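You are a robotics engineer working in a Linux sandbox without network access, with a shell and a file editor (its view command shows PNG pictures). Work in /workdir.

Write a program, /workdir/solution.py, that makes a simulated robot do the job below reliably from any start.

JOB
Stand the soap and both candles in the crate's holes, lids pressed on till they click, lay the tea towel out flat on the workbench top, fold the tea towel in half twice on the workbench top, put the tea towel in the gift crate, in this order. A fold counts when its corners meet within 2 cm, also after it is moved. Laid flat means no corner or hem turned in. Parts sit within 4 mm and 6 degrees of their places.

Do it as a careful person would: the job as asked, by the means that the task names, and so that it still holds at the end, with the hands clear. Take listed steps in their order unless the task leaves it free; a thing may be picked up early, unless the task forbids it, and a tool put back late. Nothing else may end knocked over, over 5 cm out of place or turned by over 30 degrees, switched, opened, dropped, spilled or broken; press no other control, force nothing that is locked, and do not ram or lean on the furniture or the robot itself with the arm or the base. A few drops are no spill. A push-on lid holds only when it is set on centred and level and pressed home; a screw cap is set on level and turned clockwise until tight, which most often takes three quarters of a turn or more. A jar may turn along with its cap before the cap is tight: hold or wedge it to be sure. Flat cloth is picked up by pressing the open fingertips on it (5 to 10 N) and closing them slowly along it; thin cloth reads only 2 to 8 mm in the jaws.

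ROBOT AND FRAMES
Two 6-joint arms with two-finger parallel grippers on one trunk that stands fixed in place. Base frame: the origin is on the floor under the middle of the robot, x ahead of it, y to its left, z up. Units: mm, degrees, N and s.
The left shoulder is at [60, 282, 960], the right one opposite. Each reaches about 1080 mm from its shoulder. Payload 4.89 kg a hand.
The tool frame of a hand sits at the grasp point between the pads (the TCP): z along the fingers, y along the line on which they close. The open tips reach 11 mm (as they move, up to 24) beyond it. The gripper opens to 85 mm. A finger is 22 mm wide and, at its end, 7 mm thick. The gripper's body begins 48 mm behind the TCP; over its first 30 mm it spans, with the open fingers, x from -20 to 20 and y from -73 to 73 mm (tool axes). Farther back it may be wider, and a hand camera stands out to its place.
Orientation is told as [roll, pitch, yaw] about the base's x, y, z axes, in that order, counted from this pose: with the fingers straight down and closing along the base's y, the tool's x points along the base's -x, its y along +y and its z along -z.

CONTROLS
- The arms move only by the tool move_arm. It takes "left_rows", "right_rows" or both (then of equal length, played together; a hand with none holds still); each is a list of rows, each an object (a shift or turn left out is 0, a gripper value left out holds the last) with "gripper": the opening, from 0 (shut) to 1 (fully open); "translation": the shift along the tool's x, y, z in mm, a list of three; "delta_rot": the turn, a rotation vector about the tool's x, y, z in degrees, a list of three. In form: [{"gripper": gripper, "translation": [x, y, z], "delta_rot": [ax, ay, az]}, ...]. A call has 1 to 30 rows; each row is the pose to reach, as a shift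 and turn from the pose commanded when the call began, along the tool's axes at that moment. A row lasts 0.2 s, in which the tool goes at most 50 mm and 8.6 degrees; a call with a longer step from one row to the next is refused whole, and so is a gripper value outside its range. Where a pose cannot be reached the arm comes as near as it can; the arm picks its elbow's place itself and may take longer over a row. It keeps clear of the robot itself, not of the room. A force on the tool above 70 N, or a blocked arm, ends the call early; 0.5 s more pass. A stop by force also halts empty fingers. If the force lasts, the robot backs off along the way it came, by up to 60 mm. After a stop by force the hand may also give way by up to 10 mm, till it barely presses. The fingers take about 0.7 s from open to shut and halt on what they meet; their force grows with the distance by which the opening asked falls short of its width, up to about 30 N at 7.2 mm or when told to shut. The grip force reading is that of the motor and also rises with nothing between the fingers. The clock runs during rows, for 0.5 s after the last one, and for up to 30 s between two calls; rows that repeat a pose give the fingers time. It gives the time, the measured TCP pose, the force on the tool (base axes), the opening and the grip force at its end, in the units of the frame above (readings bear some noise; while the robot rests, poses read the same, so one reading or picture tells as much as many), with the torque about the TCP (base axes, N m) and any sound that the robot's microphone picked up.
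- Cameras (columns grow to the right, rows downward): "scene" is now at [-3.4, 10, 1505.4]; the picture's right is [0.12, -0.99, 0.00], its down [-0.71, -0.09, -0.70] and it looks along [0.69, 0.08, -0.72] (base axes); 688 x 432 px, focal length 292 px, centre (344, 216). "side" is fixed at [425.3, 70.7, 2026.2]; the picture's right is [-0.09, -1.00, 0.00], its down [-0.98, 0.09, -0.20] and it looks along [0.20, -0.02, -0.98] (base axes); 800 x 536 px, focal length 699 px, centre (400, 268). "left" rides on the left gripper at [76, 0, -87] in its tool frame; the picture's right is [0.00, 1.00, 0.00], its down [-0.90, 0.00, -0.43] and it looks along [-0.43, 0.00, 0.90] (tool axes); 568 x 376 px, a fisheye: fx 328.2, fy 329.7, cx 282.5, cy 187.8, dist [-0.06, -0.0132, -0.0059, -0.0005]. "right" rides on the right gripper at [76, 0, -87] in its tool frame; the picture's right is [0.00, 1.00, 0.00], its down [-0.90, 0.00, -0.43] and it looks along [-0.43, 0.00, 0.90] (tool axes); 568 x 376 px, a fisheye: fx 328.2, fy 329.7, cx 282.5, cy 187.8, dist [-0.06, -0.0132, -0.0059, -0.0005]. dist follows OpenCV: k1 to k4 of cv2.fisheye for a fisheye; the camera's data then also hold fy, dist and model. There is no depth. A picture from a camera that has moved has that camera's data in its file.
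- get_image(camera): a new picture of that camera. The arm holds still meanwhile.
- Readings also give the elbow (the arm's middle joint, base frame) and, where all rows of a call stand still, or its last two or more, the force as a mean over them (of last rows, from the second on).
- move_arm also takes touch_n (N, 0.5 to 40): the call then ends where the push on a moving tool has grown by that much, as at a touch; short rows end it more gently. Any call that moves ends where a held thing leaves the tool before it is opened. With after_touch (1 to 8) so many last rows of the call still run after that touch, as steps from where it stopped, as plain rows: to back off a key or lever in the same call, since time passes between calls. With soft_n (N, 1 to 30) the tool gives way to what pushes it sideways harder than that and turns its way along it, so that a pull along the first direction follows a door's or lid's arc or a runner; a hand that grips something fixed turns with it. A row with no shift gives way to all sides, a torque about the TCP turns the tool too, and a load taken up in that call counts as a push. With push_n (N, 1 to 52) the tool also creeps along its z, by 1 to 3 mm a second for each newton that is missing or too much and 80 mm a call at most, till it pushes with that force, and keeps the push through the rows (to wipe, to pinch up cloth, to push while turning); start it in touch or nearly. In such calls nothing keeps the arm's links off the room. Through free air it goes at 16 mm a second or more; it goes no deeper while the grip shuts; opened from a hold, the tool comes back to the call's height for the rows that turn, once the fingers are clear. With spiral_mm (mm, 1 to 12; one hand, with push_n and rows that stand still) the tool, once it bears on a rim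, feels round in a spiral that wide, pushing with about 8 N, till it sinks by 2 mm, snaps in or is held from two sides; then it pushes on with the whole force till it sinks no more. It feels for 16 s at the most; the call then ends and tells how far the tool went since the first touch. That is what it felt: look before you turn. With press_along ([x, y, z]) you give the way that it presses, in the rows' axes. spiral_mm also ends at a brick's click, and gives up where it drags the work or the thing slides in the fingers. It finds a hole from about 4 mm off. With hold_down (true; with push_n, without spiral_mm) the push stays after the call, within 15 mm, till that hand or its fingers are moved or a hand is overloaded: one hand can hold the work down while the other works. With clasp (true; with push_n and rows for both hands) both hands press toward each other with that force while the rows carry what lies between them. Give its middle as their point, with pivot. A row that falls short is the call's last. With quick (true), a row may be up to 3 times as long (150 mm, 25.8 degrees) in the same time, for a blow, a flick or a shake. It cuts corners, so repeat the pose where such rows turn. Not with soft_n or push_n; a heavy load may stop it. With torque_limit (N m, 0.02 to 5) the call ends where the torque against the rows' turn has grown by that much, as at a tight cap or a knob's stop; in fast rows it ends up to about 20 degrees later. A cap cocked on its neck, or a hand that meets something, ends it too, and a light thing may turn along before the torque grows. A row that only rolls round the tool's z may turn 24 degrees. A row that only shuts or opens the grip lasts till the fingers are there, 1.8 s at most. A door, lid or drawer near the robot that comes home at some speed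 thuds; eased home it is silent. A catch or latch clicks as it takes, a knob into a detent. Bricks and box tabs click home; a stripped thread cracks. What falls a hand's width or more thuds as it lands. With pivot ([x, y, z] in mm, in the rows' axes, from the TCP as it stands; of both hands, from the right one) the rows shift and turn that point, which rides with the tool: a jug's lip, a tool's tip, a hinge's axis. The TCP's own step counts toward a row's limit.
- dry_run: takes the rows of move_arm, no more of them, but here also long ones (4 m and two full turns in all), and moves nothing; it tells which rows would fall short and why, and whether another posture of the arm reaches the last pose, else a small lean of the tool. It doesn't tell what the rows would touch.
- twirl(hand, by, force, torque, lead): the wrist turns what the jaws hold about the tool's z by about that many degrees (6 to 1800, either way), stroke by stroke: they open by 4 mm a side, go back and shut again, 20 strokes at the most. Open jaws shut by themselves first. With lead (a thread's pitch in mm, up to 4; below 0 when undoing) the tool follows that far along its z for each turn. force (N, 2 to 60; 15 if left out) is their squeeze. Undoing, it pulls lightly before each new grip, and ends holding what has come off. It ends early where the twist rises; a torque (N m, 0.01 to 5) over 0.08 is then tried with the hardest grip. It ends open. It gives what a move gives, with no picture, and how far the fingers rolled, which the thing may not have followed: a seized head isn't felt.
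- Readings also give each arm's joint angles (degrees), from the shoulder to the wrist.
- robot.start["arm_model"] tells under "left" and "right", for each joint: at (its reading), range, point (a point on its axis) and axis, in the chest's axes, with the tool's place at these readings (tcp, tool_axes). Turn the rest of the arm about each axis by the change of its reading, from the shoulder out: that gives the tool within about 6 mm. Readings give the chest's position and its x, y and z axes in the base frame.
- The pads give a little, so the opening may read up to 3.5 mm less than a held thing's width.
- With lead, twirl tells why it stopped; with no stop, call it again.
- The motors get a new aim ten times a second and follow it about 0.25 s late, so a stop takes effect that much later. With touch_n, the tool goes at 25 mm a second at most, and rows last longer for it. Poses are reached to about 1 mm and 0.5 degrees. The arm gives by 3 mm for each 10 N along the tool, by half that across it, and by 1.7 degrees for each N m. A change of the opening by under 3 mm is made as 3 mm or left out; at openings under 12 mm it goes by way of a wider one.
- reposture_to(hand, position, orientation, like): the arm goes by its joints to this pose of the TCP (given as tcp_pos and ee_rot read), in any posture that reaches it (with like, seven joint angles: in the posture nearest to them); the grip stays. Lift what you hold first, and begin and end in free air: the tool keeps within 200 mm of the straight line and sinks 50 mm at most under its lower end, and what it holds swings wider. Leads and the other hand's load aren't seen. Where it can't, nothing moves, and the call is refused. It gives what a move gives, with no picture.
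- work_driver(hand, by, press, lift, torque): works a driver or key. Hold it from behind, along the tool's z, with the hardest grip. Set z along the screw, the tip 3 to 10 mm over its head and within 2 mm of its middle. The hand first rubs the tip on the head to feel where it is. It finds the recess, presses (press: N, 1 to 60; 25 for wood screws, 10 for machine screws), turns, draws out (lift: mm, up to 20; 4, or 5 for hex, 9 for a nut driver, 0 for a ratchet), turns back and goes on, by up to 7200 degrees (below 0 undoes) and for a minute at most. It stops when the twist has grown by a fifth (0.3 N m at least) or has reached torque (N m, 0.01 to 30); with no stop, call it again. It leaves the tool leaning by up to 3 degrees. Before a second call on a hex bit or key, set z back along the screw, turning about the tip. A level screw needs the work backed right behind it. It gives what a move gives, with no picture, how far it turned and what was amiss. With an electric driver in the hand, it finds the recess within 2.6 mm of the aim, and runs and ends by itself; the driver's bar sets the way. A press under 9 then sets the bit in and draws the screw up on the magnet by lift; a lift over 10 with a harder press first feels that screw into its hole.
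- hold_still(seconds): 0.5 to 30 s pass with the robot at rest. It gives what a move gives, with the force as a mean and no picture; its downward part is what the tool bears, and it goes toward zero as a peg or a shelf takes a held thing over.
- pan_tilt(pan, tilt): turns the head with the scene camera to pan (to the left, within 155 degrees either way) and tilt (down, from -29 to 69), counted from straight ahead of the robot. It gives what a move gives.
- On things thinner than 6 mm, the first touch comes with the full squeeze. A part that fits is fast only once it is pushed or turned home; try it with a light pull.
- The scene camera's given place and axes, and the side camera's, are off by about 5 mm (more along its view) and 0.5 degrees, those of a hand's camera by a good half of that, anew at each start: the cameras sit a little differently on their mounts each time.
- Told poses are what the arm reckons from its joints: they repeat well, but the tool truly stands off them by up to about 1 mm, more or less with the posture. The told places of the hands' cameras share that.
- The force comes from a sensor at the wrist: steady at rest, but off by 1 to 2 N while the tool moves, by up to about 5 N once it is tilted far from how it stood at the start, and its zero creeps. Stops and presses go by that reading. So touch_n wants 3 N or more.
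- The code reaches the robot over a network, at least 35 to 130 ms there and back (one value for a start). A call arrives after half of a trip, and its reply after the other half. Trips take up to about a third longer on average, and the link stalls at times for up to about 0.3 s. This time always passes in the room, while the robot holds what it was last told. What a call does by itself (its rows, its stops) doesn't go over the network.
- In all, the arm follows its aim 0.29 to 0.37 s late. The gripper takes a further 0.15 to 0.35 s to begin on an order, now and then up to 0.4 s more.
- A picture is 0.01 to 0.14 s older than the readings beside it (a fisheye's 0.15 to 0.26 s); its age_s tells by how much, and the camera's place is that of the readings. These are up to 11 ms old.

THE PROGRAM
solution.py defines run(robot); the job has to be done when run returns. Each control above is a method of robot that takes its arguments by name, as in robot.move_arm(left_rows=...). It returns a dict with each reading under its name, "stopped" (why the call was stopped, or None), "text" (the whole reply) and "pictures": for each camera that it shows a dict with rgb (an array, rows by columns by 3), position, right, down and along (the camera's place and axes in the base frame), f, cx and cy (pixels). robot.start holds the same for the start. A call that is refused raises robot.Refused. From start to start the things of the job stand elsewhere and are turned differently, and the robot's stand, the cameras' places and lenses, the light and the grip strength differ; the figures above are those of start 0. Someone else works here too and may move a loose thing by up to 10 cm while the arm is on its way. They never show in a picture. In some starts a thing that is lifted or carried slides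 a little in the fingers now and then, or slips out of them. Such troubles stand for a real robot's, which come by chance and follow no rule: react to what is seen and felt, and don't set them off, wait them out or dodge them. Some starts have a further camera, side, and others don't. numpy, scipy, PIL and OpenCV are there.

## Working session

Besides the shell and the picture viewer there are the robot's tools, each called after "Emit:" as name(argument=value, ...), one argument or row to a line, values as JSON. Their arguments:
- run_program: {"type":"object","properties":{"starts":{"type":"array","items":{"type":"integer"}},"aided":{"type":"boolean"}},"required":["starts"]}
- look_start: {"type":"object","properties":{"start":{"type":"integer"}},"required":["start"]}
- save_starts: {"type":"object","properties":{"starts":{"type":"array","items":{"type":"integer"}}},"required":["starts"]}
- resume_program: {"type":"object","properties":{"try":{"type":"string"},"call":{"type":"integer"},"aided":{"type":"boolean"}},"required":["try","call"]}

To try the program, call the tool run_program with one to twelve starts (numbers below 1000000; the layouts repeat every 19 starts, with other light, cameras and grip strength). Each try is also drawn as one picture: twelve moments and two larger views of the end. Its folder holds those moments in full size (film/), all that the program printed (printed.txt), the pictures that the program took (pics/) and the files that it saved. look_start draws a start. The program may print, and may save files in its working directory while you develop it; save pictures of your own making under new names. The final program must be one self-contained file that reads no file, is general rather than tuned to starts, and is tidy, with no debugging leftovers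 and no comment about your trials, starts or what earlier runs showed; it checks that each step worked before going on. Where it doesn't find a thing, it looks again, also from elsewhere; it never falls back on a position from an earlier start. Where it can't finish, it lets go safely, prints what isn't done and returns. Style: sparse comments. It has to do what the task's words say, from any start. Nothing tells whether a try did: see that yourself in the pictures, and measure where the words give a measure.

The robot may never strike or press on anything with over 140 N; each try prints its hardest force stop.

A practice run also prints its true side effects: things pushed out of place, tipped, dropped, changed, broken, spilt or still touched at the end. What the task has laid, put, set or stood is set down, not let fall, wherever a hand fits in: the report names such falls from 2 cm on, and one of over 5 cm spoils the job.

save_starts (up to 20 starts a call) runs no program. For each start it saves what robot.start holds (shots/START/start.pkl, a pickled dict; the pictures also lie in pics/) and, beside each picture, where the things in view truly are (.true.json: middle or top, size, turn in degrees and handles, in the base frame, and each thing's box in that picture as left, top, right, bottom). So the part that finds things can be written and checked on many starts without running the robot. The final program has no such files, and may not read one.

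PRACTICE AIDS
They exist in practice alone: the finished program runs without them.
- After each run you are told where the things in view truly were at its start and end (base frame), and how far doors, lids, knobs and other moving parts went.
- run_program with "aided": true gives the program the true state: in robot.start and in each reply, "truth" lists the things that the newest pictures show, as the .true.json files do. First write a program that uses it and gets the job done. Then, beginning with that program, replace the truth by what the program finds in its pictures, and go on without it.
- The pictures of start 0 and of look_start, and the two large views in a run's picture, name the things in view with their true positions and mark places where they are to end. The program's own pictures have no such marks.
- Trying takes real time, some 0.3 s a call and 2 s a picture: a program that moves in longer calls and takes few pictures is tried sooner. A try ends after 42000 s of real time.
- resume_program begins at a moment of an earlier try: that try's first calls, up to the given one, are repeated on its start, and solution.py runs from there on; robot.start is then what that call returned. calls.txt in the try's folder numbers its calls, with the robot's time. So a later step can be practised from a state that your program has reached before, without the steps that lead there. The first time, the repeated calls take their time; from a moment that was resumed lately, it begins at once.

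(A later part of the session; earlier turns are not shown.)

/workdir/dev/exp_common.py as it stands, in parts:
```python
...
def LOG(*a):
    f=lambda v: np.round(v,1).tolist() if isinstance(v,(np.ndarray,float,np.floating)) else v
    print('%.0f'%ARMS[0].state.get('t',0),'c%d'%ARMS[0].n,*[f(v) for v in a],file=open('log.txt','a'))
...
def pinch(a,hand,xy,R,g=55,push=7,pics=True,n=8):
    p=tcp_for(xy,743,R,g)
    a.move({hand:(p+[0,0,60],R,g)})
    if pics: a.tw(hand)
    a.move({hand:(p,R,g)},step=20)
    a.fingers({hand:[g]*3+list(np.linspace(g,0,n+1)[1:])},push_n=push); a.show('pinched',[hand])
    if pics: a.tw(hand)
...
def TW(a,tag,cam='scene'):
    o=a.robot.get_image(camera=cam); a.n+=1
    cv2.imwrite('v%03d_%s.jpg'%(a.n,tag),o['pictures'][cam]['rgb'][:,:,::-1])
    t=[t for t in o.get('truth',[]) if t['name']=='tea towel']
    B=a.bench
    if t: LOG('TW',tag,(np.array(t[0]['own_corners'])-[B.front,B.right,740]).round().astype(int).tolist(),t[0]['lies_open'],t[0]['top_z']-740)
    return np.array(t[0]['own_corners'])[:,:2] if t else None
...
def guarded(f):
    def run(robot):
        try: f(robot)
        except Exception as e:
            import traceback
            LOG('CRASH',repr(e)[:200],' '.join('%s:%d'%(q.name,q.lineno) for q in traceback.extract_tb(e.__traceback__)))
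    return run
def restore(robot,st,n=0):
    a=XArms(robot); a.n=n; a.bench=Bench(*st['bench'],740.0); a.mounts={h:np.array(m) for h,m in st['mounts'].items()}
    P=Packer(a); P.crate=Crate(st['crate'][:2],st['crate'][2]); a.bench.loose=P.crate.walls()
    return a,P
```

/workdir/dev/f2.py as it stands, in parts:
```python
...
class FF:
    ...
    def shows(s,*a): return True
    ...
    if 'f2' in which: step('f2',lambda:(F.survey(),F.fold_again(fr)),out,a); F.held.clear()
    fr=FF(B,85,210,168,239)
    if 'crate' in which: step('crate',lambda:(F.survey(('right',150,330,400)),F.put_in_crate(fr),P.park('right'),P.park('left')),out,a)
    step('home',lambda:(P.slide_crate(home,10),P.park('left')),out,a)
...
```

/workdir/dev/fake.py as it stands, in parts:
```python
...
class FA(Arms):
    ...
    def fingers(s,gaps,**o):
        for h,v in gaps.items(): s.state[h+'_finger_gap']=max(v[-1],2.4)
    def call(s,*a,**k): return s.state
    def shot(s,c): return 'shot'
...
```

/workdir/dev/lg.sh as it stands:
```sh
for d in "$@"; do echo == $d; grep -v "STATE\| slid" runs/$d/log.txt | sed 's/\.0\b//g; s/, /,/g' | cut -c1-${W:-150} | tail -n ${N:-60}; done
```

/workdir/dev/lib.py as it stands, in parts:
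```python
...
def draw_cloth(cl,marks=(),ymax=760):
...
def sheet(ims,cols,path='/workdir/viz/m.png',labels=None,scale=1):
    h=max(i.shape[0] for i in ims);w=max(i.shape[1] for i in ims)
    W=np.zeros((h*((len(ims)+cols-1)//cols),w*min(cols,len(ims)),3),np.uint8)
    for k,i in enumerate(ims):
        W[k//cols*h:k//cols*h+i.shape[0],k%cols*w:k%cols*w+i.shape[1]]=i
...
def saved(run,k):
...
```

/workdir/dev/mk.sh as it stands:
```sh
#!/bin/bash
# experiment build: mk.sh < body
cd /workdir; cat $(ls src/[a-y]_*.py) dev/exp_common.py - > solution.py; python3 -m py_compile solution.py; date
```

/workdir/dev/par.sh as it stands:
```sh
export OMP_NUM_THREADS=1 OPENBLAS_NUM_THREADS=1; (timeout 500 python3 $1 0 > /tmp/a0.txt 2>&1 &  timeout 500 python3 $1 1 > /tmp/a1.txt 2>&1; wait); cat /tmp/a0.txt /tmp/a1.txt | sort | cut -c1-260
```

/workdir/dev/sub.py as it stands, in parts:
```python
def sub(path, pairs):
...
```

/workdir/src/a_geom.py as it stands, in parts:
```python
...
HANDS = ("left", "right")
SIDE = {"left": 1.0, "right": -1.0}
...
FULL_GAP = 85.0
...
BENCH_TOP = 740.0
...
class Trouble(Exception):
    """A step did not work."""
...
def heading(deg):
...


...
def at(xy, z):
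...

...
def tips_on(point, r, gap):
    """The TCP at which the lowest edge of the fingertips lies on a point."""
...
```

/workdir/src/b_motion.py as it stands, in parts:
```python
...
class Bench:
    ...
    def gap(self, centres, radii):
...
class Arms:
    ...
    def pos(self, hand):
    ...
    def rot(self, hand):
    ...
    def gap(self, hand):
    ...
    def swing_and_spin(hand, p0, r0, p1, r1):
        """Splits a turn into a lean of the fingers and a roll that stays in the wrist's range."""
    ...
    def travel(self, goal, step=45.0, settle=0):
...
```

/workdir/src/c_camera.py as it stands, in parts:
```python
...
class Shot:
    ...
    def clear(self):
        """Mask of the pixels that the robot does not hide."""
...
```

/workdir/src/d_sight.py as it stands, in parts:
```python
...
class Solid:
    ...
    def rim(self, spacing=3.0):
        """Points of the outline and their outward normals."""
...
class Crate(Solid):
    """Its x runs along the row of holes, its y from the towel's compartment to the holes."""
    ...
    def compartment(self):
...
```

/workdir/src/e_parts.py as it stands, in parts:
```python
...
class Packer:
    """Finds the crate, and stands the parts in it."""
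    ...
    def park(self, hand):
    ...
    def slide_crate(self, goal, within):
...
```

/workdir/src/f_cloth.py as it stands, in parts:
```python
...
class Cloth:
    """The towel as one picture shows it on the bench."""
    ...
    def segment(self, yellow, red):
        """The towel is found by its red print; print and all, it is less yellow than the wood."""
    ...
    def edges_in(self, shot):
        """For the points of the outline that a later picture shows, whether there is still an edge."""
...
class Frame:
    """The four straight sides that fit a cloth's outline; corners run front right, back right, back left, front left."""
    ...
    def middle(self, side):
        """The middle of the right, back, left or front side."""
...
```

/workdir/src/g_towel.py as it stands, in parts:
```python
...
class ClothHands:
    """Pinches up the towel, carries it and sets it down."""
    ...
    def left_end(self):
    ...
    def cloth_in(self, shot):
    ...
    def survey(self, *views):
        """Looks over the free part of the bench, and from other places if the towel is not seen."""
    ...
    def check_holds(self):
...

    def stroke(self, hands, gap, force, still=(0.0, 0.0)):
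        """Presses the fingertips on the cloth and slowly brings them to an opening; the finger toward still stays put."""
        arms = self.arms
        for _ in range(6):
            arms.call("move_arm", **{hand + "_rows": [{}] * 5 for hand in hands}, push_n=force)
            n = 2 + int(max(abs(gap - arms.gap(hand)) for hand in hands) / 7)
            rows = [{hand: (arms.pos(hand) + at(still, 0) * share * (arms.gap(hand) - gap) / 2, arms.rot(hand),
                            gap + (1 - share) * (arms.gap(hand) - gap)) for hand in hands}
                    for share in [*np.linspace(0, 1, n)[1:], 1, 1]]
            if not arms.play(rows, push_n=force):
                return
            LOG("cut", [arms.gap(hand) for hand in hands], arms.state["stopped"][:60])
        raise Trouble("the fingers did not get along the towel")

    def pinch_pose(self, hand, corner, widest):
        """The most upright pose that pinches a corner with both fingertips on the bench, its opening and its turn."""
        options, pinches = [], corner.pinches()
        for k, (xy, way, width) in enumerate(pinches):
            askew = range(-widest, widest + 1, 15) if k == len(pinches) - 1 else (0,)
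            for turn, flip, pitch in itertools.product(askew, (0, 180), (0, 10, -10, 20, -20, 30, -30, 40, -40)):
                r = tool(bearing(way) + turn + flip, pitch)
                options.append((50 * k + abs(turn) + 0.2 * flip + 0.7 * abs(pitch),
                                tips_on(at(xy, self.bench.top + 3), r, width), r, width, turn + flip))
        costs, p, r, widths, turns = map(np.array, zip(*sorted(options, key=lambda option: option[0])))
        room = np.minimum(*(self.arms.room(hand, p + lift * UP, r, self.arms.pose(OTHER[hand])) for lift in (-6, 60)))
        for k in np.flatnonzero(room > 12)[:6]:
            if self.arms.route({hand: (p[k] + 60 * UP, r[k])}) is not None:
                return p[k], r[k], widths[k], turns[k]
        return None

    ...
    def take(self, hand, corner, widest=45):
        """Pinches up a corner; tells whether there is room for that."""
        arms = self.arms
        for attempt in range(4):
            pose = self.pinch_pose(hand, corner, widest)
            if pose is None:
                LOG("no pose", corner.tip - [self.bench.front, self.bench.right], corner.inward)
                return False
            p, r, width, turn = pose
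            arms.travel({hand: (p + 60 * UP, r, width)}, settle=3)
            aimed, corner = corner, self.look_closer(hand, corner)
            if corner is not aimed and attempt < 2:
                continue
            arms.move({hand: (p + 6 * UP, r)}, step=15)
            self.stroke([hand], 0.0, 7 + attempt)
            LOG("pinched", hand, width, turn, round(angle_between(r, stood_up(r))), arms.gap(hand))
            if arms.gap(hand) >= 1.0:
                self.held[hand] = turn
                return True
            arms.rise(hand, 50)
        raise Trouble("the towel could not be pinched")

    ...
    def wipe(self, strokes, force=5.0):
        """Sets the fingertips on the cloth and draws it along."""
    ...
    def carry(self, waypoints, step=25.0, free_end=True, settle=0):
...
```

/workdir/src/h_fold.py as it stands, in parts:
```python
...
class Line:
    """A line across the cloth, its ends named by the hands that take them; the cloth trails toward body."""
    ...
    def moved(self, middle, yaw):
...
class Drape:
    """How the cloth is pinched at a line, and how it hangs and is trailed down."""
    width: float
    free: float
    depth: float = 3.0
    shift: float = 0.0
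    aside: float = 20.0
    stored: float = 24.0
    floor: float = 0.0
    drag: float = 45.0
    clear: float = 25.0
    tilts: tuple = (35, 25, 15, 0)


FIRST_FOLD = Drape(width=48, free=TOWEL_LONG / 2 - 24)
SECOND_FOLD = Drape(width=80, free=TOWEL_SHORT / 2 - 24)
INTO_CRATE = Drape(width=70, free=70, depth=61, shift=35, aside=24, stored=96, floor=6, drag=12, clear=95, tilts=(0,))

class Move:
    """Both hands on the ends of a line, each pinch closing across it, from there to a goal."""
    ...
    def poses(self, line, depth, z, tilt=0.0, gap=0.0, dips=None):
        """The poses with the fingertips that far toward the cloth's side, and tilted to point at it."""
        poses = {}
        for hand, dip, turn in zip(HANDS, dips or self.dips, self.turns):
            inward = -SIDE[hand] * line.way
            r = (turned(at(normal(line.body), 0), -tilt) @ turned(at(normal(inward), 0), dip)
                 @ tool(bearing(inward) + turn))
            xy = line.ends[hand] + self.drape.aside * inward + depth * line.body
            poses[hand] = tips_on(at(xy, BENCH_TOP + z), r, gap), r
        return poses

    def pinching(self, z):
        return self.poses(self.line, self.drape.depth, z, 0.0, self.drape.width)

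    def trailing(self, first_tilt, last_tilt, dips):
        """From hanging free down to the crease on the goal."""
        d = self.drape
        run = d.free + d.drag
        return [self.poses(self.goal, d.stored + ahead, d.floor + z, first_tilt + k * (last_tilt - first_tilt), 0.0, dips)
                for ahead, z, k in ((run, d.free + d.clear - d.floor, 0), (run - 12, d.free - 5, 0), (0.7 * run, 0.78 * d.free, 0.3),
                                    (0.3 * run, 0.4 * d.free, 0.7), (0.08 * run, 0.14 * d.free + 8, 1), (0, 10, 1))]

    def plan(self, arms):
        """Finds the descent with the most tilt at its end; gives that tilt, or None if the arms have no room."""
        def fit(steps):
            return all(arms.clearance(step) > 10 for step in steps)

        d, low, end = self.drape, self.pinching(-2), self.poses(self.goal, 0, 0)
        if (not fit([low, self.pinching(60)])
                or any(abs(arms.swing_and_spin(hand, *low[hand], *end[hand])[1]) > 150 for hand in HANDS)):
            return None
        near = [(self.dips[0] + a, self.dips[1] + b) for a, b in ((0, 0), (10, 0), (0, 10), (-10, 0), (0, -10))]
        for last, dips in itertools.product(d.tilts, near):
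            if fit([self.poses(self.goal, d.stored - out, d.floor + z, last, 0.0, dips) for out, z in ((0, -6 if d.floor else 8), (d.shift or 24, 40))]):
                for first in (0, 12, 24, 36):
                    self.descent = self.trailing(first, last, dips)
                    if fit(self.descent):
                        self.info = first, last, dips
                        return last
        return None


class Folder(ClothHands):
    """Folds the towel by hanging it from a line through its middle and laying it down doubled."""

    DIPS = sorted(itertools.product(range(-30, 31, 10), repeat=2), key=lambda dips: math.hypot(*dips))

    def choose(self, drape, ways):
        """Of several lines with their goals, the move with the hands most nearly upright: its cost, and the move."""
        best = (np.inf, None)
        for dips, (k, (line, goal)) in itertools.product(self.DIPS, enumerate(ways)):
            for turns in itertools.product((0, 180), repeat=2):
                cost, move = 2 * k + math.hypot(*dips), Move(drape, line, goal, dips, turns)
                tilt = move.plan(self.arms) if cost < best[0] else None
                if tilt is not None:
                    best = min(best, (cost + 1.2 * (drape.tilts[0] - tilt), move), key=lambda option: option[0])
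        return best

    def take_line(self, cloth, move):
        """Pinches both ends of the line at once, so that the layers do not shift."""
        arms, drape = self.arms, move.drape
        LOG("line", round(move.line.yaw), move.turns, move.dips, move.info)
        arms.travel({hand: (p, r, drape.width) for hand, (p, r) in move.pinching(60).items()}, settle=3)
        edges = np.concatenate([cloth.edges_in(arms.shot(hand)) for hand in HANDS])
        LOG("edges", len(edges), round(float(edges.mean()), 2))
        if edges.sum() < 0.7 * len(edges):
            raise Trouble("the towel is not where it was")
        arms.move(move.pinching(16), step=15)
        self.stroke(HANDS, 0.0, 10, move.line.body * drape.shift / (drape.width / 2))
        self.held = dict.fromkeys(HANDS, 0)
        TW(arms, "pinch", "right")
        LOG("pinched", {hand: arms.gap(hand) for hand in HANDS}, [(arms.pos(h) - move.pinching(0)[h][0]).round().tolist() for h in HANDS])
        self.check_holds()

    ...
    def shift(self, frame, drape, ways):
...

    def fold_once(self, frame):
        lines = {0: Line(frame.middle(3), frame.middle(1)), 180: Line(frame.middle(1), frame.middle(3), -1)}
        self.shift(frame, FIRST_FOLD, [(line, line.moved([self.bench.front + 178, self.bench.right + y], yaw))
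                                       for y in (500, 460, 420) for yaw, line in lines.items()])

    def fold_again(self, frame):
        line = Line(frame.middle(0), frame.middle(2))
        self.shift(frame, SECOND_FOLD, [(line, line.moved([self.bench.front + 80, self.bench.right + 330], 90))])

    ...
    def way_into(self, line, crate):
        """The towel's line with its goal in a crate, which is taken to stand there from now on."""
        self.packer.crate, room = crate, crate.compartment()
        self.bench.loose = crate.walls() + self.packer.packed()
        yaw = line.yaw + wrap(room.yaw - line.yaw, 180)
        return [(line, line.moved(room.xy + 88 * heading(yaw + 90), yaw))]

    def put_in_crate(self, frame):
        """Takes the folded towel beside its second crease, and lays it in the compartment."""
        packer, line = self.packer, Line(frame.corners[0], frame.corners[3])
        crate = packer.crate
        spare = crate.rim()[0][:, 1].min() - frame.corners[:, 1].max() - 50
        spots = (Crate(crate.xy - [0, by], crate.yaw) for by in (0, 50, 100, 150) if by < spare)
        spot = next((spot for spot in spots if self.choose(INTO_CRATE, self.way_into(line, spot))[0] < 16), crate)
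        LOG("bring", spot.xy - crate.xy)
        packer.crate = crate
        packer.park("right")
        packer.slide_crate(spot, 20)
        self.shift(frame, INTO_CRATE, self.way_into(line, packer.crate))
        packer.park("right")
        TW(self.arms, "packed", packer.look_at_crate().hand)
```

```bash
cd /workdir/dev; cat sub.py; cat fake.py; python3 - <<'E'
from sub import sub
sub('../src/h_fold.py',[
("    shift: float = 0.0\n",""),
("INTO_CRATE = Drape(width=70, free=70, depth=61, shift=35, aside=24, stored=96, floor=6, drag=12, clear=95, tilts=(0,))",
 "INTO_CRATE = Drape(width=85, free=140, depth=25, aside=26, stored=26, floor=6, drag=14, clear=70, tilts=(24, 12, 0))"),
("poses[hand] = tips_on(at(xy, BENCH_TOP + z), r, gap), r\n","poses[hand] = tips_on(at(xy, BENCH_TOP + z), r, gap), r, gap\n"),
(("    def pinching(self, z):","    def trailing("),'''    def taking(self):
        """From above the line down to the pinch."""
        return [self.poses(self.line, self.drape.depth, z, 0.0, self.drape.width) for z in (60, 16, -2)]

    def lifting(self):
        return [self.poses(self.line, self.drape.depth, z) for z in (30, self.drape.free + self.drape.clear)]

'''),
(("        d, low, end = self.drape","        near = ["),'''        d, taking, end = self.drape, self.taking(), self.poses(self.goal, 0, 0)
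        if not fit(taking) or any(abs(arms.swing_and_spin(hand, *taking[-1][hand][:2], *end[hand][:2])[1]) > 150
                                  for hand in HANDS):
            return None
'''),
("((0, -6 if d.floor else 8), (d.shift or 24, 40))","((0, 8), (26, 40))"),
("class Folder(ClothHands):",'''class EdgeMove(Move):
    """The same for a crease that stands out over the bench's edge, taken with one finger under it."""

    SLANT = 35

    def under(self, depth, z, gap):
        """The poses with the lower fingertips that far in from the crease."""
        run, rise = gap / 2 * heading(self.SLANT)
        return self.poses(self.line, depth + run, z + rise, self.SLANT, gap)

    def taking(self):
        """Round the crease and up under it; then the fingers near each other and stand it up."""
        depth = self.drape.depth
        return ([self.under(*step, FULL_GAP) for step in ((-14, 40), (-14, -32), (depth, -32), (depth, 3))]
                + [self.under(depth, 3, gap) for gap in np.linspace(FULL_GAP, 20, 10)[1:]]
                + [self.poses(self.line, depth + 8, 12, UPRIGHT, 20.0)])

    def lifting(self):
        return [self.poses(self.line, depth, z) for depth, z in ((38, 32), (110, 170), (130, 215))]

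UPRIGHT = -20

class Folder(ClothHands):'''),
("def choose(self, drape, ways):","def choose(self, drape, ways, kind=Move):"),
("Move(drape, line, goal, dips, turns)\n                tilt","kind(drape, line, goal, dips, turns)\n                tilt"),
(("    def take_line(self, cloth, move):","    def fold_once("),'''    def check_place(self, cloth):
        """Makes sure by the hands' cameras that the towel still lies where it was seen."""
        edges = np.concatenate([cloth.edges_in(self.arms.shot(hand)) for hand in HANDS])
        LOG("edges", len(edges), round(float(edges.mean()), 2))
        if edges.sum() < 0.7 * len(edges):
            raise Trouble("the towel is not where it was")

    def approach(self, move):
        if move is None:
            raise Trouble("there is no room to move the towel")
        LOG("line", round(move.line.yaw), move.turns, move.dips, move.info)
        for hand in HANDS:
            self.packer.park(hand)
        first, *rest = move.taking()
        self.arms.travel(first, settle=3)
        return rest

    def lay_down(self, move):
        """Lifts the pinched cloth till it hangs free, and trails it down till its crease lies on the goal."""
        arms = self.arms
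        self.held = dict.fromkeys(HANDS, 0)
        TW(arms, "pinch", "right")
        self.check_holds()
        self.carry(move.lifting() + move.descent[:1], 18, settle=8)
        TW(arms, "hung", "right")
        LOG([arms.gap(hand) for hand in HANDS])
        self.carry(move.descent[1:], 14, free_end=False, settle=2)
        TW(arms, "down", "right")
        arms.fingers({hand: [14.0, 26.0, 26.0] for hand in HANDS})
        self.held.clear()
        self.carry([{hand: (arms.pos(hand) + at(-out * move.goal.body, up), arms.rot(hand)) for hand in HANDS}
                    for out, up in (((26, 8), (30, 70)) if move.drape.floor else ((30, 16), (40, 70)))], 8)

    def fold(self, frame, drape, ways):
        """Pinches both ends of the line at once, so that the layers do not shift."""
        move = self.choose(drape, ways)[1]
        low = self.approach(move)[0]
        self.check_place(frame.cloth)
        self.arms.move(low, step=15)
        self.stroke(HANDS, 0.0, 10)
        self.lay_down(move)

'''),
("self.shift(frame, FIRST_FOLD","self.fold(frame, FIRST_FOLD"),
("self.shift(frame, SECOND_FOLD","self.fold(frame, SECOND_FOLD"),
("room.xy + 88 * heading","room.xy + 70 * heading"),
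(("    def put_in_crate(self, frame):","        TW(self.arms, \"packed\""),'''    def draw_to_edge(self, frame):
        """Slides the folded towel till its second crease stands out over the bench's edge; gives that crease."""
        line = Line(frame.corners[0], frame.corners[3])
        edge = line.moved([self.bench.front - 32, line.middle[1]], 90)
        self.wipe({hand: [each.ends[hand] - 25 * SIDE[hand] * each.way + 58 * each.body for each in (line, edge)]
                   for hand in HANDS})
        corners = Frame(self.survey(("right", 90, edge.middle[1] - self.bench.right, 380))).corners
        back = Line(corners[1], corners[2])
        seen = back.moved(back.middle - frame.sides[[0, 2]].mean() * back.body, back.yaw)
        LOG("edge", seen.middle - edge.middle, seen.yaw, seen.length - edge.length)
        if abs(seen.middle[0] - edge.middle[0]) > 8 or abs(seen.yaw - 90) > 4 or abs(seen.length - edge.length) > 12:
            raise Trouble("the towel did not slide to the edge")
        return edge.moved([edge.middle[0], seen.middle[1]], 90)

    def put_in_crate(self, frame):
        """Takes the folded towel by its second crease, and lays it in the compartment."""
        arms, packer = self.arms, self.packer
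        edge, crate = self.draw_to_edge(frame), packer.crate
        spare = crate.rim()[0][:, 1].min() - edge.ends["left"][1] - 50
        spots = (Crate(crate.xy - [0, by], crate.yaw) for by in (0, 50, 100, 150) if by < spare)
        spot = next((spot for spot in spots if self.choose(INTO_CRATE, self.way_into(edge, spot), EdgeMove)[0] < 32), crate)
        LOG("bring", spot.xy - crate.xy)
        packer.crate = crate
        packer.park("right")
        packer.slide_crate(spot, 20)
        move = self.choose(INTO_CRATE, self.way_into(edge, packer.crate), EdgeMove)[1]
        steps = self.approach(move)
        arms.move(*steps[:2], step=5, settle=1, touch_n=8)
        arms.move(*steps[2:], step=5, swing=5, settle=2)
        TW(arms, "stood", "right")
        arms.fingers({hand: [14.0, 8.0, 0.0, 0.0] for hand in HANDS})
        self.lay_down(move)
        packer.park("right")
''')])
sub('../src/g_towel.py',[
(("    def stroke(self, hands, gap","    def pinch_pose("),'''    def gather(self, hands, force):
        """Presses the open fingertips on the cloth and slowly shuts them."""
        arms = self.arms
        for _ in range(6):
            arms.call("move_arm", **{hand + "_rows": [{}] * 5 for hand in hands}, push_n=force)
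            shares = [*np.linspace(1, 0, 2 + int(max(map(arms.gap, hands)) / 7))[1:], 0, 0]
            if not arms.fingers({hand: [share * arms.gap(hand) for share in shares] for hand in hands}, push_n=force):
                return
            LOG("cut", [arms.gap(hand) for hand in hands], arms.state["stopped"][:60])
        raise Trouble("the fingers did not get along the towel")

'''),
("self.stroke([hand], 0.0, 7 + attempt)","self.gather([hand], 7 + attempt)")])
sub('../src/h_fold.py',[("self.stroke(HANDS, 0.0, 10)","self.gather(HANDS, 10)")])
E
```

```text
def sub(path, pairs):
    s=open(path).read()
    for a,b in pairs:
        if isinstance(a,tuple):
            i=s.index(a[0]); j=s.index(a[1],i) if a[1] else len(s); s=s[:i]+b+s[j:]
        else:
            assert s.count(a)==1,(path,a,s.count(a)); s=s.replace(a,b)
    open(path,'w').write(s)
from lib import *
import builtins
g=Arms.play.__globals__
g['LOG']=lambda *a:None; g['TW']=lambda *a:None
class FR:
    start={}
    class Refused(Exception): pass
class FA(Arms):
    def __init__(s,B):
        super().__init__(FR); s.bench=B; s.state={'stopped':None}; s.least=1e9; s.rows=0; s.taut=None
        for h in HANDS: s.put(h,np.array([B.front-70,SIDE[h]*330,1060.]),tool()); s.state[h+'_finger_gap']=85; s.state[h+'_wrist_force']=[0,0,0]
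    def put(s,h,p,r):
        s.state[h+'_tcp_pos']=np.array(p); s.state[h+'_ee_rot']=Rotation.from_matrix(r@FINGERS_DOWN.T).as_euler('xyz',degrees=True)
    def play(s,rows,**o):
        for row in rows:
            s.least=min(s.least,s.clearance(row)); s.rows+=1
            for h,(p,r,*gp) in row.items():
                s.put(h,p,r)
                if gp: s.state[h+"_finger_gap"]=max(gp[0],2.4)
            if 'touch_n' in o and s.taut and dist(s.pos('left'),s.pos('right'))>s.taut[0]: s.taut.pop(0); return 'touch'
    def fingers(s,gaps,**o):
        for h,v in gaps.items(): s.state[h+'_finger_gap']=max(v[-1],2.4)
    def call(s,*a,**k): return s.state
    def shot(s,c): return 'shot'
def benches():
    return sorted({(round(true_bench(s).front),round(true_bench(s).right)) for s in range(19)})
def world(f,r):
    B=Bench(f,r,740.); a=FA(B); P=Packer(a); P.crate=Crate((f+210,r+640+153),90); B.loose=P.crate.walls(); return B,a,P
def corner(B,x,y,inw,left=True):
    e,h=heading(inw+45),heading(inw-45)
    return Corner(np.array([B.front+x,B.right+y],float),heading(inw),*( (h,e) if left else (e,h)),(80,80))
class FC:
    found=True
    def __init__(s,cs): s.corners=cs
    def covers(s,xy): return [True]
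    def end_toward(s,w): return max(s.corners,key=lambda c:c.tip@w)

def _ex(s,cs):
    s.corners=cs; s.outline=np.array([c.tip+d for c in cs for d in ([0,0],[40,60],[90,100],[150,110])]).repeat(30,0); s.real=np.ones(len(s.outline),bool); s.middle=s.outline.mean(0) if cs else 0
FC.__init__=_ex
FC.rim_at=lambda s,t:Corner(t,heading(-80))
```

```bash
cd /workdir/dev; python3 - <<'E'
from sub import sub
sub('f2.py',[("    fr=FF(B,85,210,168,239)\n","""    fr=FF(B,85,210,168,239); fr.sides=np.array([168,239,168,239.])
    ow=F.wipe
    def wp(*v):
        ow(*v); fr.corners=fr.corners-[117,0]
    F.wipe=wp
""")])
E
cd ..; STEPS=f1,f2,crate bash dev/par.sh dev/f2.py
```

```text
 0 568 -530 room 18(0s) f1 21(4s) f2 29(1s) crate 18(13s) home 18(0s) [(line,180,(0,180),(-10,10),(24,35,(-10,20))),(line,90,(0,0),(0,0),(24,35,(0,0))),(bring,array([0.,-50.])),(line,90,(0,0),(0,0),(36,0,(0,0)))]
 1 518 -380 room 18(1s) f1 20(7s) f2 16(1s) crate 18(8s) home 18(1s) [(line,0,(180,0),(10,-10),(24,35,(20,-10))),(line,90,(0,0),(0,0),(0,35,(0,0))),(bring,array([0.,-50.])),(line,90,(0,0),(0,0),(36,24,(0,-10)))]
 2 418 -580 room 17(1s) f1 23(5s) f2 26(1s) crate FAIL there is no room to move the t @put_in_crate:2049 home 17(1s) [(line,180,(0,180),(-10,10),(24,35,(-10,20))),(line,90,(0,0),(0,0),(0,35,(0,10))),(bring,array([0.,0.]))]
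 3 468 -480 room 31(0s) f1 15(5s) f2 22(1s) crate 22(2s) home 31(0s) [(line,0,(180,0),(10,0),(36,35,(20,0))),(line,90,(0,0),(0,0),(0,35,(0,0))),(bring,array([0.,0.])),(line,90,(0,0),(0,0),(24,24,(0,0)))]
 4 518 -480 room 83(0s) f1 23(4s) f2 28(1s) crate 21(13s) home 21(0s) [(line,180,(0,180),(-10,10),(24,35,(-10,20))),(line,90,(0,0),(0,0),(0,35,(0,0))),(bring,array([0.,-50.])),(line,90,(0,0),(0,0),(36,0,(0,0)))]
 5 518 -480 room 33(1s) f1 23(4s) f2 28(1s) crate 22(2s) home 33(1s) [(line,180,(0,180),(-10,10),(24,35,(-10,20))),(line,90,(0,0),(0,0),(0,35,(0,0))),(bring,array([0.,0.])),(line,90,(0,0),(0,0),(24,24,(0,0)))]
 6 418 -430 room 18(0s) f1 24(8s) f2 18(1s) crate 18(6s) home 18(0s) [(line,0,(180,0),(10,-10),(24,35,(20,-10))),(line,90,(0,0),(0,0),(0,35,(0,0))),(bring,array([0.,0.])),(line,90,(0,0),(0,0),(36,0,(0,0)))]
 7 418 -530 room 18(0s) f1 18(4s) f2 20(1s) crate 14(5s) home 18(0s) [(line,0,(180,0),(10,0),(24,35,(20,0))),(line,90,(0,0),(0,0),(0,35,(0,0))),(bring,array([0.,0.])),(line,90,(0,0),(-20,30),(36,0,(-20,20)))]
 8 518 -480 room 17(0s) f1 23(4s) f2 28(1s) crate 18(14s) home 17(0s) [(line,180,(0,180),(-10,10),(24,35,(-10,20))),(line,90,(0,0),(0,0),(0,35,(0,0))),(bring,array([0.,-50.])),(line,90,(0,0),(0,0),(36,0,(0,0)))]
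 9 468 -480 room 18(1s) f1 15(5s) f2 22(1s) crate 18(2s) home 18(1s) [(line,0,(180,0),(10,0),(36,35,(20,0))),(line,90,(0,0),(0,0),(0,35,(0,0))),(bring,array([0.,0.])),(line,90,(0,0),(0,0),(24,24,(0,0)))]
10 418 -480 room 84(0s) f1 17(8s) f2 23(1s) crate 14(2s) home 31(0s) [(line,0,(180,0),(10,0),(24,35,(20,0))),(line,90,(0,0),(0,0),(0,35,(0,0))),(bring,array([0.,0.])),(line,90,(0,0),(-10,20),(36,24,(-10,20)))]
11 468 -380 room 18(0s) f1 17(7s) f2 17(1s) crate 16(15s) home 18(0s) [(line,0,(180,0),(10,-10),(24,35,(20,-10))),(line,90,(0,0),(0,0),(0,35,(0,0))),(bring,array([0.,-100.])),(line,90,(0,0),(0,0),(36,0,(0,0)))]
12 418 -480 room 18(0s) f1 17(8s) f2 23(1s) crate 18(8s) home 18(0s) [(line,0,(180,0),(10,0),(24,35,(20,0))),(line,90,(0,0),(0,0),(0,35,(0,0))),(bring,array([0.,0.])),(line,90,(0,0),(-10,20),(36,0,(-10,10)))]
13 418 -380 room 18(0s) f1 22(8s) f2 24(1s) crate 18(2s) home 18(0s) [(line,0,(180,0),(10,-10),(24,35,(20,-10))),(line,90,(0,0),(0,0),(12,35,(0,0))),(bring,array([0.,0.])),(line,90,(0,0),(0,0),(36,24,(0,0)))]
14 418 -430 room 18(0s) f1 24(8s) f2 18(1s) crate 18(6s) home 18(0s) [(line,0,(180,0),(10,-10),(24,35,(20,-10))),(line,90,(0,0),(0,0),(0,35,(0,0))),(bring,array([0.,0.])),(line,90,(0,0),(0,0),(36,0,(0,0)))]
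15 468 -480 room 18(1s) f1 15(5s) f2 22(1s) crate 18(2s) home 18(1s) [(line,0,(180,0),(10,0),(36,35,(20,0))),(line,90,(0,0),(0,0),(0,35,(0,0))),(bring,array([0.,0.])),(line,90,(0,0),(0,0),(24,24,(0,0)))]
16 568 -480 room 83(0s) f1 21(4s) f2 30(1s) crate 22(2s) home 31(0s) [(line,180,(0,180),(-10,10),(24,35,(-10,20))),(line,90,(0,0),(0,0),(12,35,(0,0))),(bring,array([0.,0.])),(line,90,(0,0),(0,0),(36,24,(0,-10)))]
17 468 -530 room 18(0s) f1 23(5s) f2 28(1s) crate 18(2s) home 18(0s) [(line,180,(0,180),(-10,10),(24,35,(-10,20))),(line,90,(0,0),(0,0),(0,35,(0,0))),(bring,array([0.,0.])),(line,90,(0,0),(-10,20),(24,24,(-10,20)))]
18 418 -530 room 52(1s) f1 18(4s) f2 20(1s) crate 14(4s) home 52(1s) [(line,0,(180,0),(10,0),(24,35,(20,0))),(line,90,(0,0),(0,0),(0,35,(0,0))),(bring,array([0.,0.])),(line,90,(0,0),(-20,30),(24,24,(-20,30)))]
```

```bash
cd /workdir/dev; python3 - <<'E'
from sub import sub
sub('../src/h_fold.py',[("""        self.fold(frame, SECOND_FOLD, [(line, line.moved([self.bench.front + 80, self.bench.right + 330], 90))])
""","""        y = max(self.bench.right + 330, min(self.left_end() - 190, -110))
        self.fold(frame, SECOND_FOLD, [(line, line.moved([self.bench.front + 80, y], 90))])
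""")])
sub('f2.py',[("fr=FF(B,85,210,168,239);","fr=FF(B,85,max(330,min(le-190,-110-B.right))-120,168,239);")])
E
cd ..; STEPS=f2,crate bash dev/par.sh dev/f2.py | sed 's/room [0-9]*(.s)//'
cat > /tmp/body.py <<'E'
ST={14:{'bench': (420.0, -428.0), 'crate': [618.4, 365.1, 90.4], 'mounts': {'left': [0.38, 3.2, 6.0, 0.07, 0.13, -0.08], 'right': [-1.59, 0.73, -0.17, -0.16, 0.17, 0.13]}}}
def main(robot):
    a,P=restore(robot,ST[14],229)
    P.filled={k:[True]*len(v) for k,v in P.filled.items()}
    F=Folder(a,P); f=a.bench.front; TW(a,'start','right')
    frame=Frame(F.cloth_in(a.shot('right'))); frame.shows(2)
    F.put_in_crate(frame)
run=guarded(main)
E
bash dev/mk.sh < /tmp/body.py
```

```text
 0 568 -530  f2 30(1s) crate 18(16s) home 18(0s) [(line,90,(0,0),(0,0),(12,35,(0,0))),(bring,array([0.,-50.])),(line,90,(0,0),(0,0),(36,0,(0,0)))]
 1 518 -380  f2 16(1s) crate 18(8s) home 18(1s) [(line,90,(0,0),(0,0),(0,35,(0,0))),(bring,array([0.,-50.])),(line,90,(0,0),(0,0),(36,24,(0,-10)))]
 2 418 -580  f2 28(1s) crate 18(2s) home 17(1s) [(line,90,(0,0),(0,0),(0,35,(0,0))),(bring,array([0.,0.])),(line,90,(0,0),(0,10),(12,24,(0,10)))]
 3 468 -480  f2 24(1s) crate 22(2s) home 31(0s) [(line,90,(0,0),(0,0),(0,35,(0,0))),(bring,array([0.,0.])),(line,90,(0,0),(0,0),(24,24,(0,0)))]
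 4 518 -480  f2 28(1s) crate 21(15s) home 21(0s) [(line,90,(0,0),(0,0),(0,35,(0,0))),(bring,array([0.,-50.])),(line,90,(0,0),(0,0),(36,0,(0,0)))]
 5 518 -480  f2 24(1s) crate 22(2s) home 33(1s) [(line,90,(0,0),(0,0),(0,35,(0,0))),(bring,array([0.,0.])),(line,90,(0,0),(0,0),(24,24,(0,0)))]
 6 418 -430  f2 18(1s) crate 18(6s) home 18(0s) [(line,90,(0,0),(0,0),(0,35,(0,0))),(bring,array([0.,0.])),(line,90,(0,0),(0,0),(36,0,(0,0)))]
 7 418 -530  f2 28(1s) crate 18(8s) home 18(0s) [(line,90,(0,0),(0,0),(0,35,(0,0))),(bring,array([0.,0.])),(line,90,(0,0),(0,10),(24,0,(0,10)))]
 8 518 -480  f2 24(1s) crate 18(15s) home 17(0s) [(line,90,(0,0),(0,0),(0,35,(0,0))),(bring,array([0.,-50.])),(line,90,(0,0),(0,0),(36,0,(0,0)))]
 9 468 -480  f2 24(1s) crate 18(2s) home 18(1s) [(line,90,(0,0),(0,0),(0,35,(0,0))),(bring,array([0.,0.])),(line,90,(0,0),(0,0),(24,24,(0,0)))]
10 418 -480  f2 28(1s) crate 22(2s) home 31(0s) [(line,90,(0,0),(0,0),(0,35,(0,0))),(bring,array([0.,0.])),(line,90,(0,0),(0,10),(24,24,(0,10)))]
11 468 -380  f2 17(1s) crate 16(15s) home 18(0s) [(line,90,(0,0),(0,0),(0,35,(0,0))),(bring,array([0.,-100.])),(line,90,(0,0),(0,0),(36,0,(0,0)))]
12 418 -480  f2 24(1s) crate 18(9s) home 18(0s) [(line,90,(0,0),(0,0),(0,35,(0,0))),(bring,array([0.,0.])),(line,90,(0,0),(0,10),(36,0,(0,10)))]
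13 418 -380  f2 24(1s) crate 18(2s) home 18(0s) [(line,90,(0,0),(0,0),(12,35,(0,0))),(bring,array([0.,0.])),(line,90,(0,0),(0,0),(36,24,(0,0)))]
14 418 -430  f2 18(1s) crate 18(6s) home 18(0s) [(line,90,(0,0),(0,0),(0,35,(0,0))),(bring,array([0.,0.])),(line,90,(0,0),(0,0),(36,0,(0,0)))]
15 468 -480  f2 24(1s) crate 18(2s) home 18(1s) [(line,90,(0,0),(0,0),(0,35,(0,0))),(bring,array([0.,0.])),(line,90,(0,0),(0,0),(24,24,(0,0)))]
16 568 -480  f2 30(1s) crate 22(2s) home 31(0s) [(line,90,(0,0),(0,0),(12,35,(0,0))),(bring,array([0.,0.])),(line,90,(0,0),(0,0),(36,24,(0,-10)))]
17 468 -530  f2 28(1s) crate 18(2s) home 18(0s) [(line,90,(0,0),(0,0),(0,35,(0,0))),(bring,array([0.,0.])),(line,90,(0,0),(0,0),(12,24,(0,0)))]
18 418 -530  f2 28(1s) crate 22(2s) home 52(1s) [(line,90,(0,0),(0,0),(0,35,(0,0))),(bring,array([0.,0.])),(line,90,(0,0),(0,10),(12,24,(0,10)))]
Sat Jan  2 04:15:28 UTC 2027
```

Emit:
resume_program(
  try="038_start14",
  call=229,
  aided=true,
)

```text
start 14: the program ran to its end; ended at 604 s after 33 calls; force stops 0; side effects: none; picture: runs/042_start14/film.png
truly, at the start (base frame, mm): green potted candle middle [626.0, 171.0, 770.0], turned 86.0 degrees; green potted candle middle [638.0, 354.0, 770.0], turned 86.0 degrees; purple soap bar middle [659.0, 261.0, 770.0], turned 94.0 degrees; wooden candle lid middle [724.0, 186.0, 756.0], turned 86.0 degrees; wooden candle lid middle [734.0, 326.0, 756.0], turned 86.0 degrees; tea towel middle [684.0, -299.0, 765.0], its own corners [[678.0, -331.0, 741.0], [769.0, -223.0, 741.0], [653.0, -237.0, 763.0], [548.0, -383.0, 741.0]], 18% lying open; workbench top top [648.0, 160.0, 740.0], turned -90.0 degrees; gift crate top [679.0, 259.0, 746.0], turned 86.0 degrees; ribbon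 rack leaflet middle [851.0, -60.0, 991.0], turned -90.0 degrees; gift crate middle [644.0, 262.0, 756.0], turned 86.0 degrees; candle pyramid leaflet middle [851.0, 380.0, 991.0], turned -90.0 degrees
truly, at the end (base frame, mm): green potted candle middle [509.0, 266.0, 770.0], turned 90.0 degrees; green potted candle middle [507.0, 461.0, 770.0], turned 105.0 degrees; purple soap bar middle [508.0, 362.0, 770.0], turned 90.0 degrees; wooden candle lid middle [509.0, 266.0, 797.0], turned 90.0 degrees; wooden candle lid middle [507.0, 461.0, 797.0], turned 89.0 degrees; tea towel middle [654.0, 362.0, 750.0], its own corners [[729.0, 259.0, 747.0], [742.0, 266.0, 747.0], [743.0, 249.0, 747.0], [743.0, 254.0, 749.0]], 26% lying open; workbench top top [648.0, 160.0, 740.0], turned -90.0 degrees; gift crate top [653.0, 364.0, 746.0], turned 90.0 degrees; gift crate middle [618.0, 364.0, 756.0], turned 90.0 degrees; candle pyramid leaflet middle [851.0, 380.0, 991.0], turned -90.0 degrees; yellow baby t-shirt middle [678.0, 650.0, 763.0], its own corners (two of the hem, then the upper outer ends) [[734.0, 601.0, 775.0], [582.0, 600.0, 742.0], [664.0, 746.0, 741.0], [753.0, 618.0, 767.0]], the middle of its top edge [745.0, 605.0, 742.0], 25% lying open
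```

```bash
cd /workdir; N=30 W=200 bash dev/lg.sh $(ls runs | tail -1)
```

```text
== 042_start14
516 c230 TW start [[224,215,1],[233,219,1],[235,209,2],[235,212,4]] 0.3 22
516 c231 frame [71.8,203.5] [168,242.5,165.8,243.9] skew 13.9 stray 4.5 blunt 5.7
528 c235 wiped [[1.3,0.2,3.5],[1.6,0.6,4.2]] [[2,1,5],[1,0,6]]
535 c240 TW survey [[121,219,1],[130,224,1],[132,214,2],[132,217,4]] 0.3 20
535 c240 edge [-0.6,7.3] 90.5 -0.4
535 c240 bring [0,0]
542 c243 line 90 (0,0) (0,0) (36,0,(0,0))
564 c249 TW stood [[123,221,1],[131,226,1],[134,216,2],[133,219,4]] 0.2 42
571 c251 TW pinch [[119,220,1],[128,226,1],[131,216,2],[130,219,4]] 0.2 43
583 c254 TW hung [[342,681,76],[360,686,74],[368,671,82],[371,674,86]] 0.1 234
583 c254 [3.9,5.3]
588 c256 TW down [[308,682,7],[322,689,7],[321,671,7],[321,675,9]] 0.2 49
603 c262 TW packed [[309,687,7],[322,694,7],[323,677,7],[323,682,9]] 0.3 24
```

```bash
cd /workdir/dev; cat > sc.py <<'E'
from lib import *
import re
g=Cloth.segment.__globals__; g['LOG']=lambda *a:None
cases=[]
for d in sorted(glob.glob('/workdir/runs/032_start*')):
    run=d.split('/')[-1]; L=open(d+'/log.txt').read().splitlines(); crate=None
    for i,l in enumerate(L):
        m=re.search(r"'crate': \[(.*?)\]",l)
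        if m: crate=eval(m.group(1))
        m=re.match(r'\d+ c(\d+) TW (midlay|laid) (.*\]\]) (\S+)',l)
        if m:
            k=int(m.group(1))-1
            if os.path.exists(d+'/shot%03d.pkl'%k): cases.append((run,k,m.group(2),float(m.group(4)),crate,L[i+1].split(' ',2)[2][:40]))
pickle.dump(cases,open('/tmp/sc.pkl','wb'))
print(len(cases))
for c in cases: print(c[0][4:],c[1],c[2],c[3],c[5]) if c[2]=='midlay' or 'TROUBLE' in c[5] else 0
E
python3 sc.py
```

```text
177
start10 142 midlay 0.7 open (37375, 0.98)
start10 189 midlay 0.8 open None
start10 262 midlay 0.5 open (39231, 0.81)
start10 314 midlay 0.7 open (39014, 0.98)
start11 149 midlay 0.5 open (38733, 0.74)
start11 176 midlay 0.5 open (36827, 0.74)
start11 203 midlay 0.4 open None
start11 251 midlay 0.3 open (40675, 0.11)
start11 278 midlay 0.6 open (33940, 0.95)
start11 344 midlay 0.8 open (38627, 0.98)
start11 465 midlay 0.4 open (35767, 0.37)
start11 492 midlay 0.6 open (39793, 0.94)
start12 132 laid 0.4 TROUBLE the towel's corners were not see
start12 173 laid 0.4 TROUBLE the towel's corners were not see
start12 249 laid 0.4 TROUBLE the towel's corners were not see
start12 313 midlay 0.6 open None
start12 399 midlay 0.4 open None
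start12 488 midlay 0.6 open (36304, 0.99)
start12 570 midlay 0.7 open None
start12 655 midlay 0.2 open None
start12 659 laid 0.3 TROUBLE the towel's corners were not see
start12 724 midlay 0.7 open None
start12 754 midlay 0.4 open None
start12 862 midlay 0.8 open None
start12 949 laid 0.4 TROUBLE the towel's corners were not see
start12 998 midlay 0.3 open None
start12 1027 midlay 0.5 open None
start12 1054 midlay 0.4 open None
start12 1117 midlay 0.5 open (34943, 0.79)
start12 1146 midlay 0.4 open (40163, 0.6)
start12 1173 midlay 0.4 open None
start12 1220 midlay 0.5 open None
start12 1247 midlay 0.5 open None
start12 1251 laid 0.4 TROUBLE the towel's corners were not see
start12 1321 midlay 0.7 open None
start12 1402 laid 0.4 TROUBLE the towel's corners were not see
start12 1549 midlay 0.7 open (39016, 1.0)
start12 1614 midlay 0.8 open (37190, 1.0)
start12 1794 laid 0.4 TROUBLE the towel's corners were not see
start12 1837 laid 0.4 TROUBLE the towel's corners were not see
start12 1881 laid 0.4 TROUBLE the towel's corners were not see
start12 1926 laid 0.5 TROUBLE the towel's corners were not see
start12 1966 laid 0.4 TROUBLE the towel's corners were not see
start12 2013 midlay 0.5 open None
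start12 2040 midlay 0.6 open (34046, 0.98)
start13 135 laid 0.4 TROUBLE the towel's corners were not see
start13 198 midlay 0.4 open (30529, 0.29)
start13 284 midlay 0.6 open None
start13 311 midlay 0.5 open None
start13 338 midlay 0.4 open (37736, 0.35)
start13 385 midlay 0.3 open (33123, 0.01)
start13 412 midlay 0.4 open (29427, 0.68)
start13 498 midlay 0.5 open (36863, 0.76)
start13 525 midlay 0.3 open (31132, 0.3)
start13 594 midlay 0.5 open (33635, 0.8)
start13 704 midlay 0.7 open None
start13 731 midlay 0.4 open (34986, 0.59)
start13 793 midlay 0.5 open None
start13 820 midlay 0.4 open None
start13 884 midlay 0.3 open (35553, 0.14)
start13 911 midlay 0.7 open (38432, 0.99)
start13 967 midlay 0.8 open None
start13 997 midlay 0.5 open (35561, 0.52)
start13 1026 midlay 0.5 open (35549, 0.6)
start13 1071 midlay 0.5 open (36459, 0.59)
start13 1098 laid 0.3 TROUBLE the towel's corners were not see
start13 1161 midlay 0.6 open (35668, 0.97)
start13 1243 midlay 0.7 open (38630, 0.98)
start14 160 midlay 0.7 open (35732, 0.97)
start15 135 midlay 0.4 open (40242, 0.27)
start15 139 laid 0.4 TROUBLE the towel's corners were not see
start15 217 laid 0.4 TROUBLE the towel's corners were not see
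start15 260 midlay 0.4 open None
start15 264 laid 0.4 TROUBLE the towel's corners were not see
start15 328 midlay 0.8 open None
start15 355 midlay 0.5 open None
start15 444 midlay 0.7 open None
start15 549 midlay 0.3 open (38898, 0.09)
start15 614 midlay 0.6 open (36853, 0.99)
start16 170 midlay 0.8 open None
start16 253 midlay 0.7 open (39024, 0.99)
start17 135 midlay 0.4 open (36557, 0.25)
start17 162 midlay 0.7 open None
start17 189 midlay 0.4 open None
start17 231 midlay 0.5 open None
start17 255 laid 0.4 TROUBLE the towel's corners were not see
start17 320 midlay 0.7 open None
start17 347 midlay 0.5 open (35652, 0.52)
start17 413 midlay 0.6 open (35679, 0.98)
start17 491 midlay 0.7 open (36275, 1.0)
start18 196 midlay 0.3 open (36065, 0.11)
start18 295 midlay 0.7 open (34872, 0.99)
start7 228 midlay 0.8 open (34003, 0.96)
start8 155 midlay 0.5 open (37761, 0.88)
start8 204 midlay 0.8 open (35951, 0.99)
start9 360 midlay 0.5 open (37445, 0.71)
start9 389 midlay 0.3 open (35873, 0.37)
start9 482 midlay 0.7 open (31468, 0.97)
start9 529 midlay 0.8 open (38606, 0.98)
start9 652 midlay 0.7 open (35158, 1.0)
start9 690 midlay 0.8 open (37851, 0.99)
start9 737 midlay 0.7 open (39173, 0.99)
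```

```bash
cd /workdir/dev; cat > sc2.py <<'E'
from lib import *
g=Cloth.segment.__globals__; g['LOG']=lambda *a:None
cases=pickle.load(open('/tmp/sc.pkl','rb'))
def load(c):
    sh,B=saved(c[0],c[1]); a=type('A',(),dict(bench=B))(); P=Packer(a); P.crate=Crate(c[4][:2],c[4][2]); P.filled={k:[True]*len(v) for k,v in P.filled.items()}
    H=ClothHands(a,P); H.cloth_in(sh); return Cloth(sh,B),sh
if __name__=='__main__':
    sel=[(a.split(':')[0],int(a.split(':')[1])) for a in sys.argv[1:]]
    ims=[];lab=[]
    for c in cases:
        if (c[0][9:],c[1]) in sel:
            cl,sh=load(c); ims.append(draw_cloth(cl,ymax=680)); lab.append('%s %d %s'%(c[0][9:],c[1],cl.found))
    sheet(ims,3,labels=lab,scale=0.8)
E
python3 sc2.py 10:189 12:313 12:132 13:704 15:328 16:170 17:162 15:139 13:284
```

```text
(no output)
```

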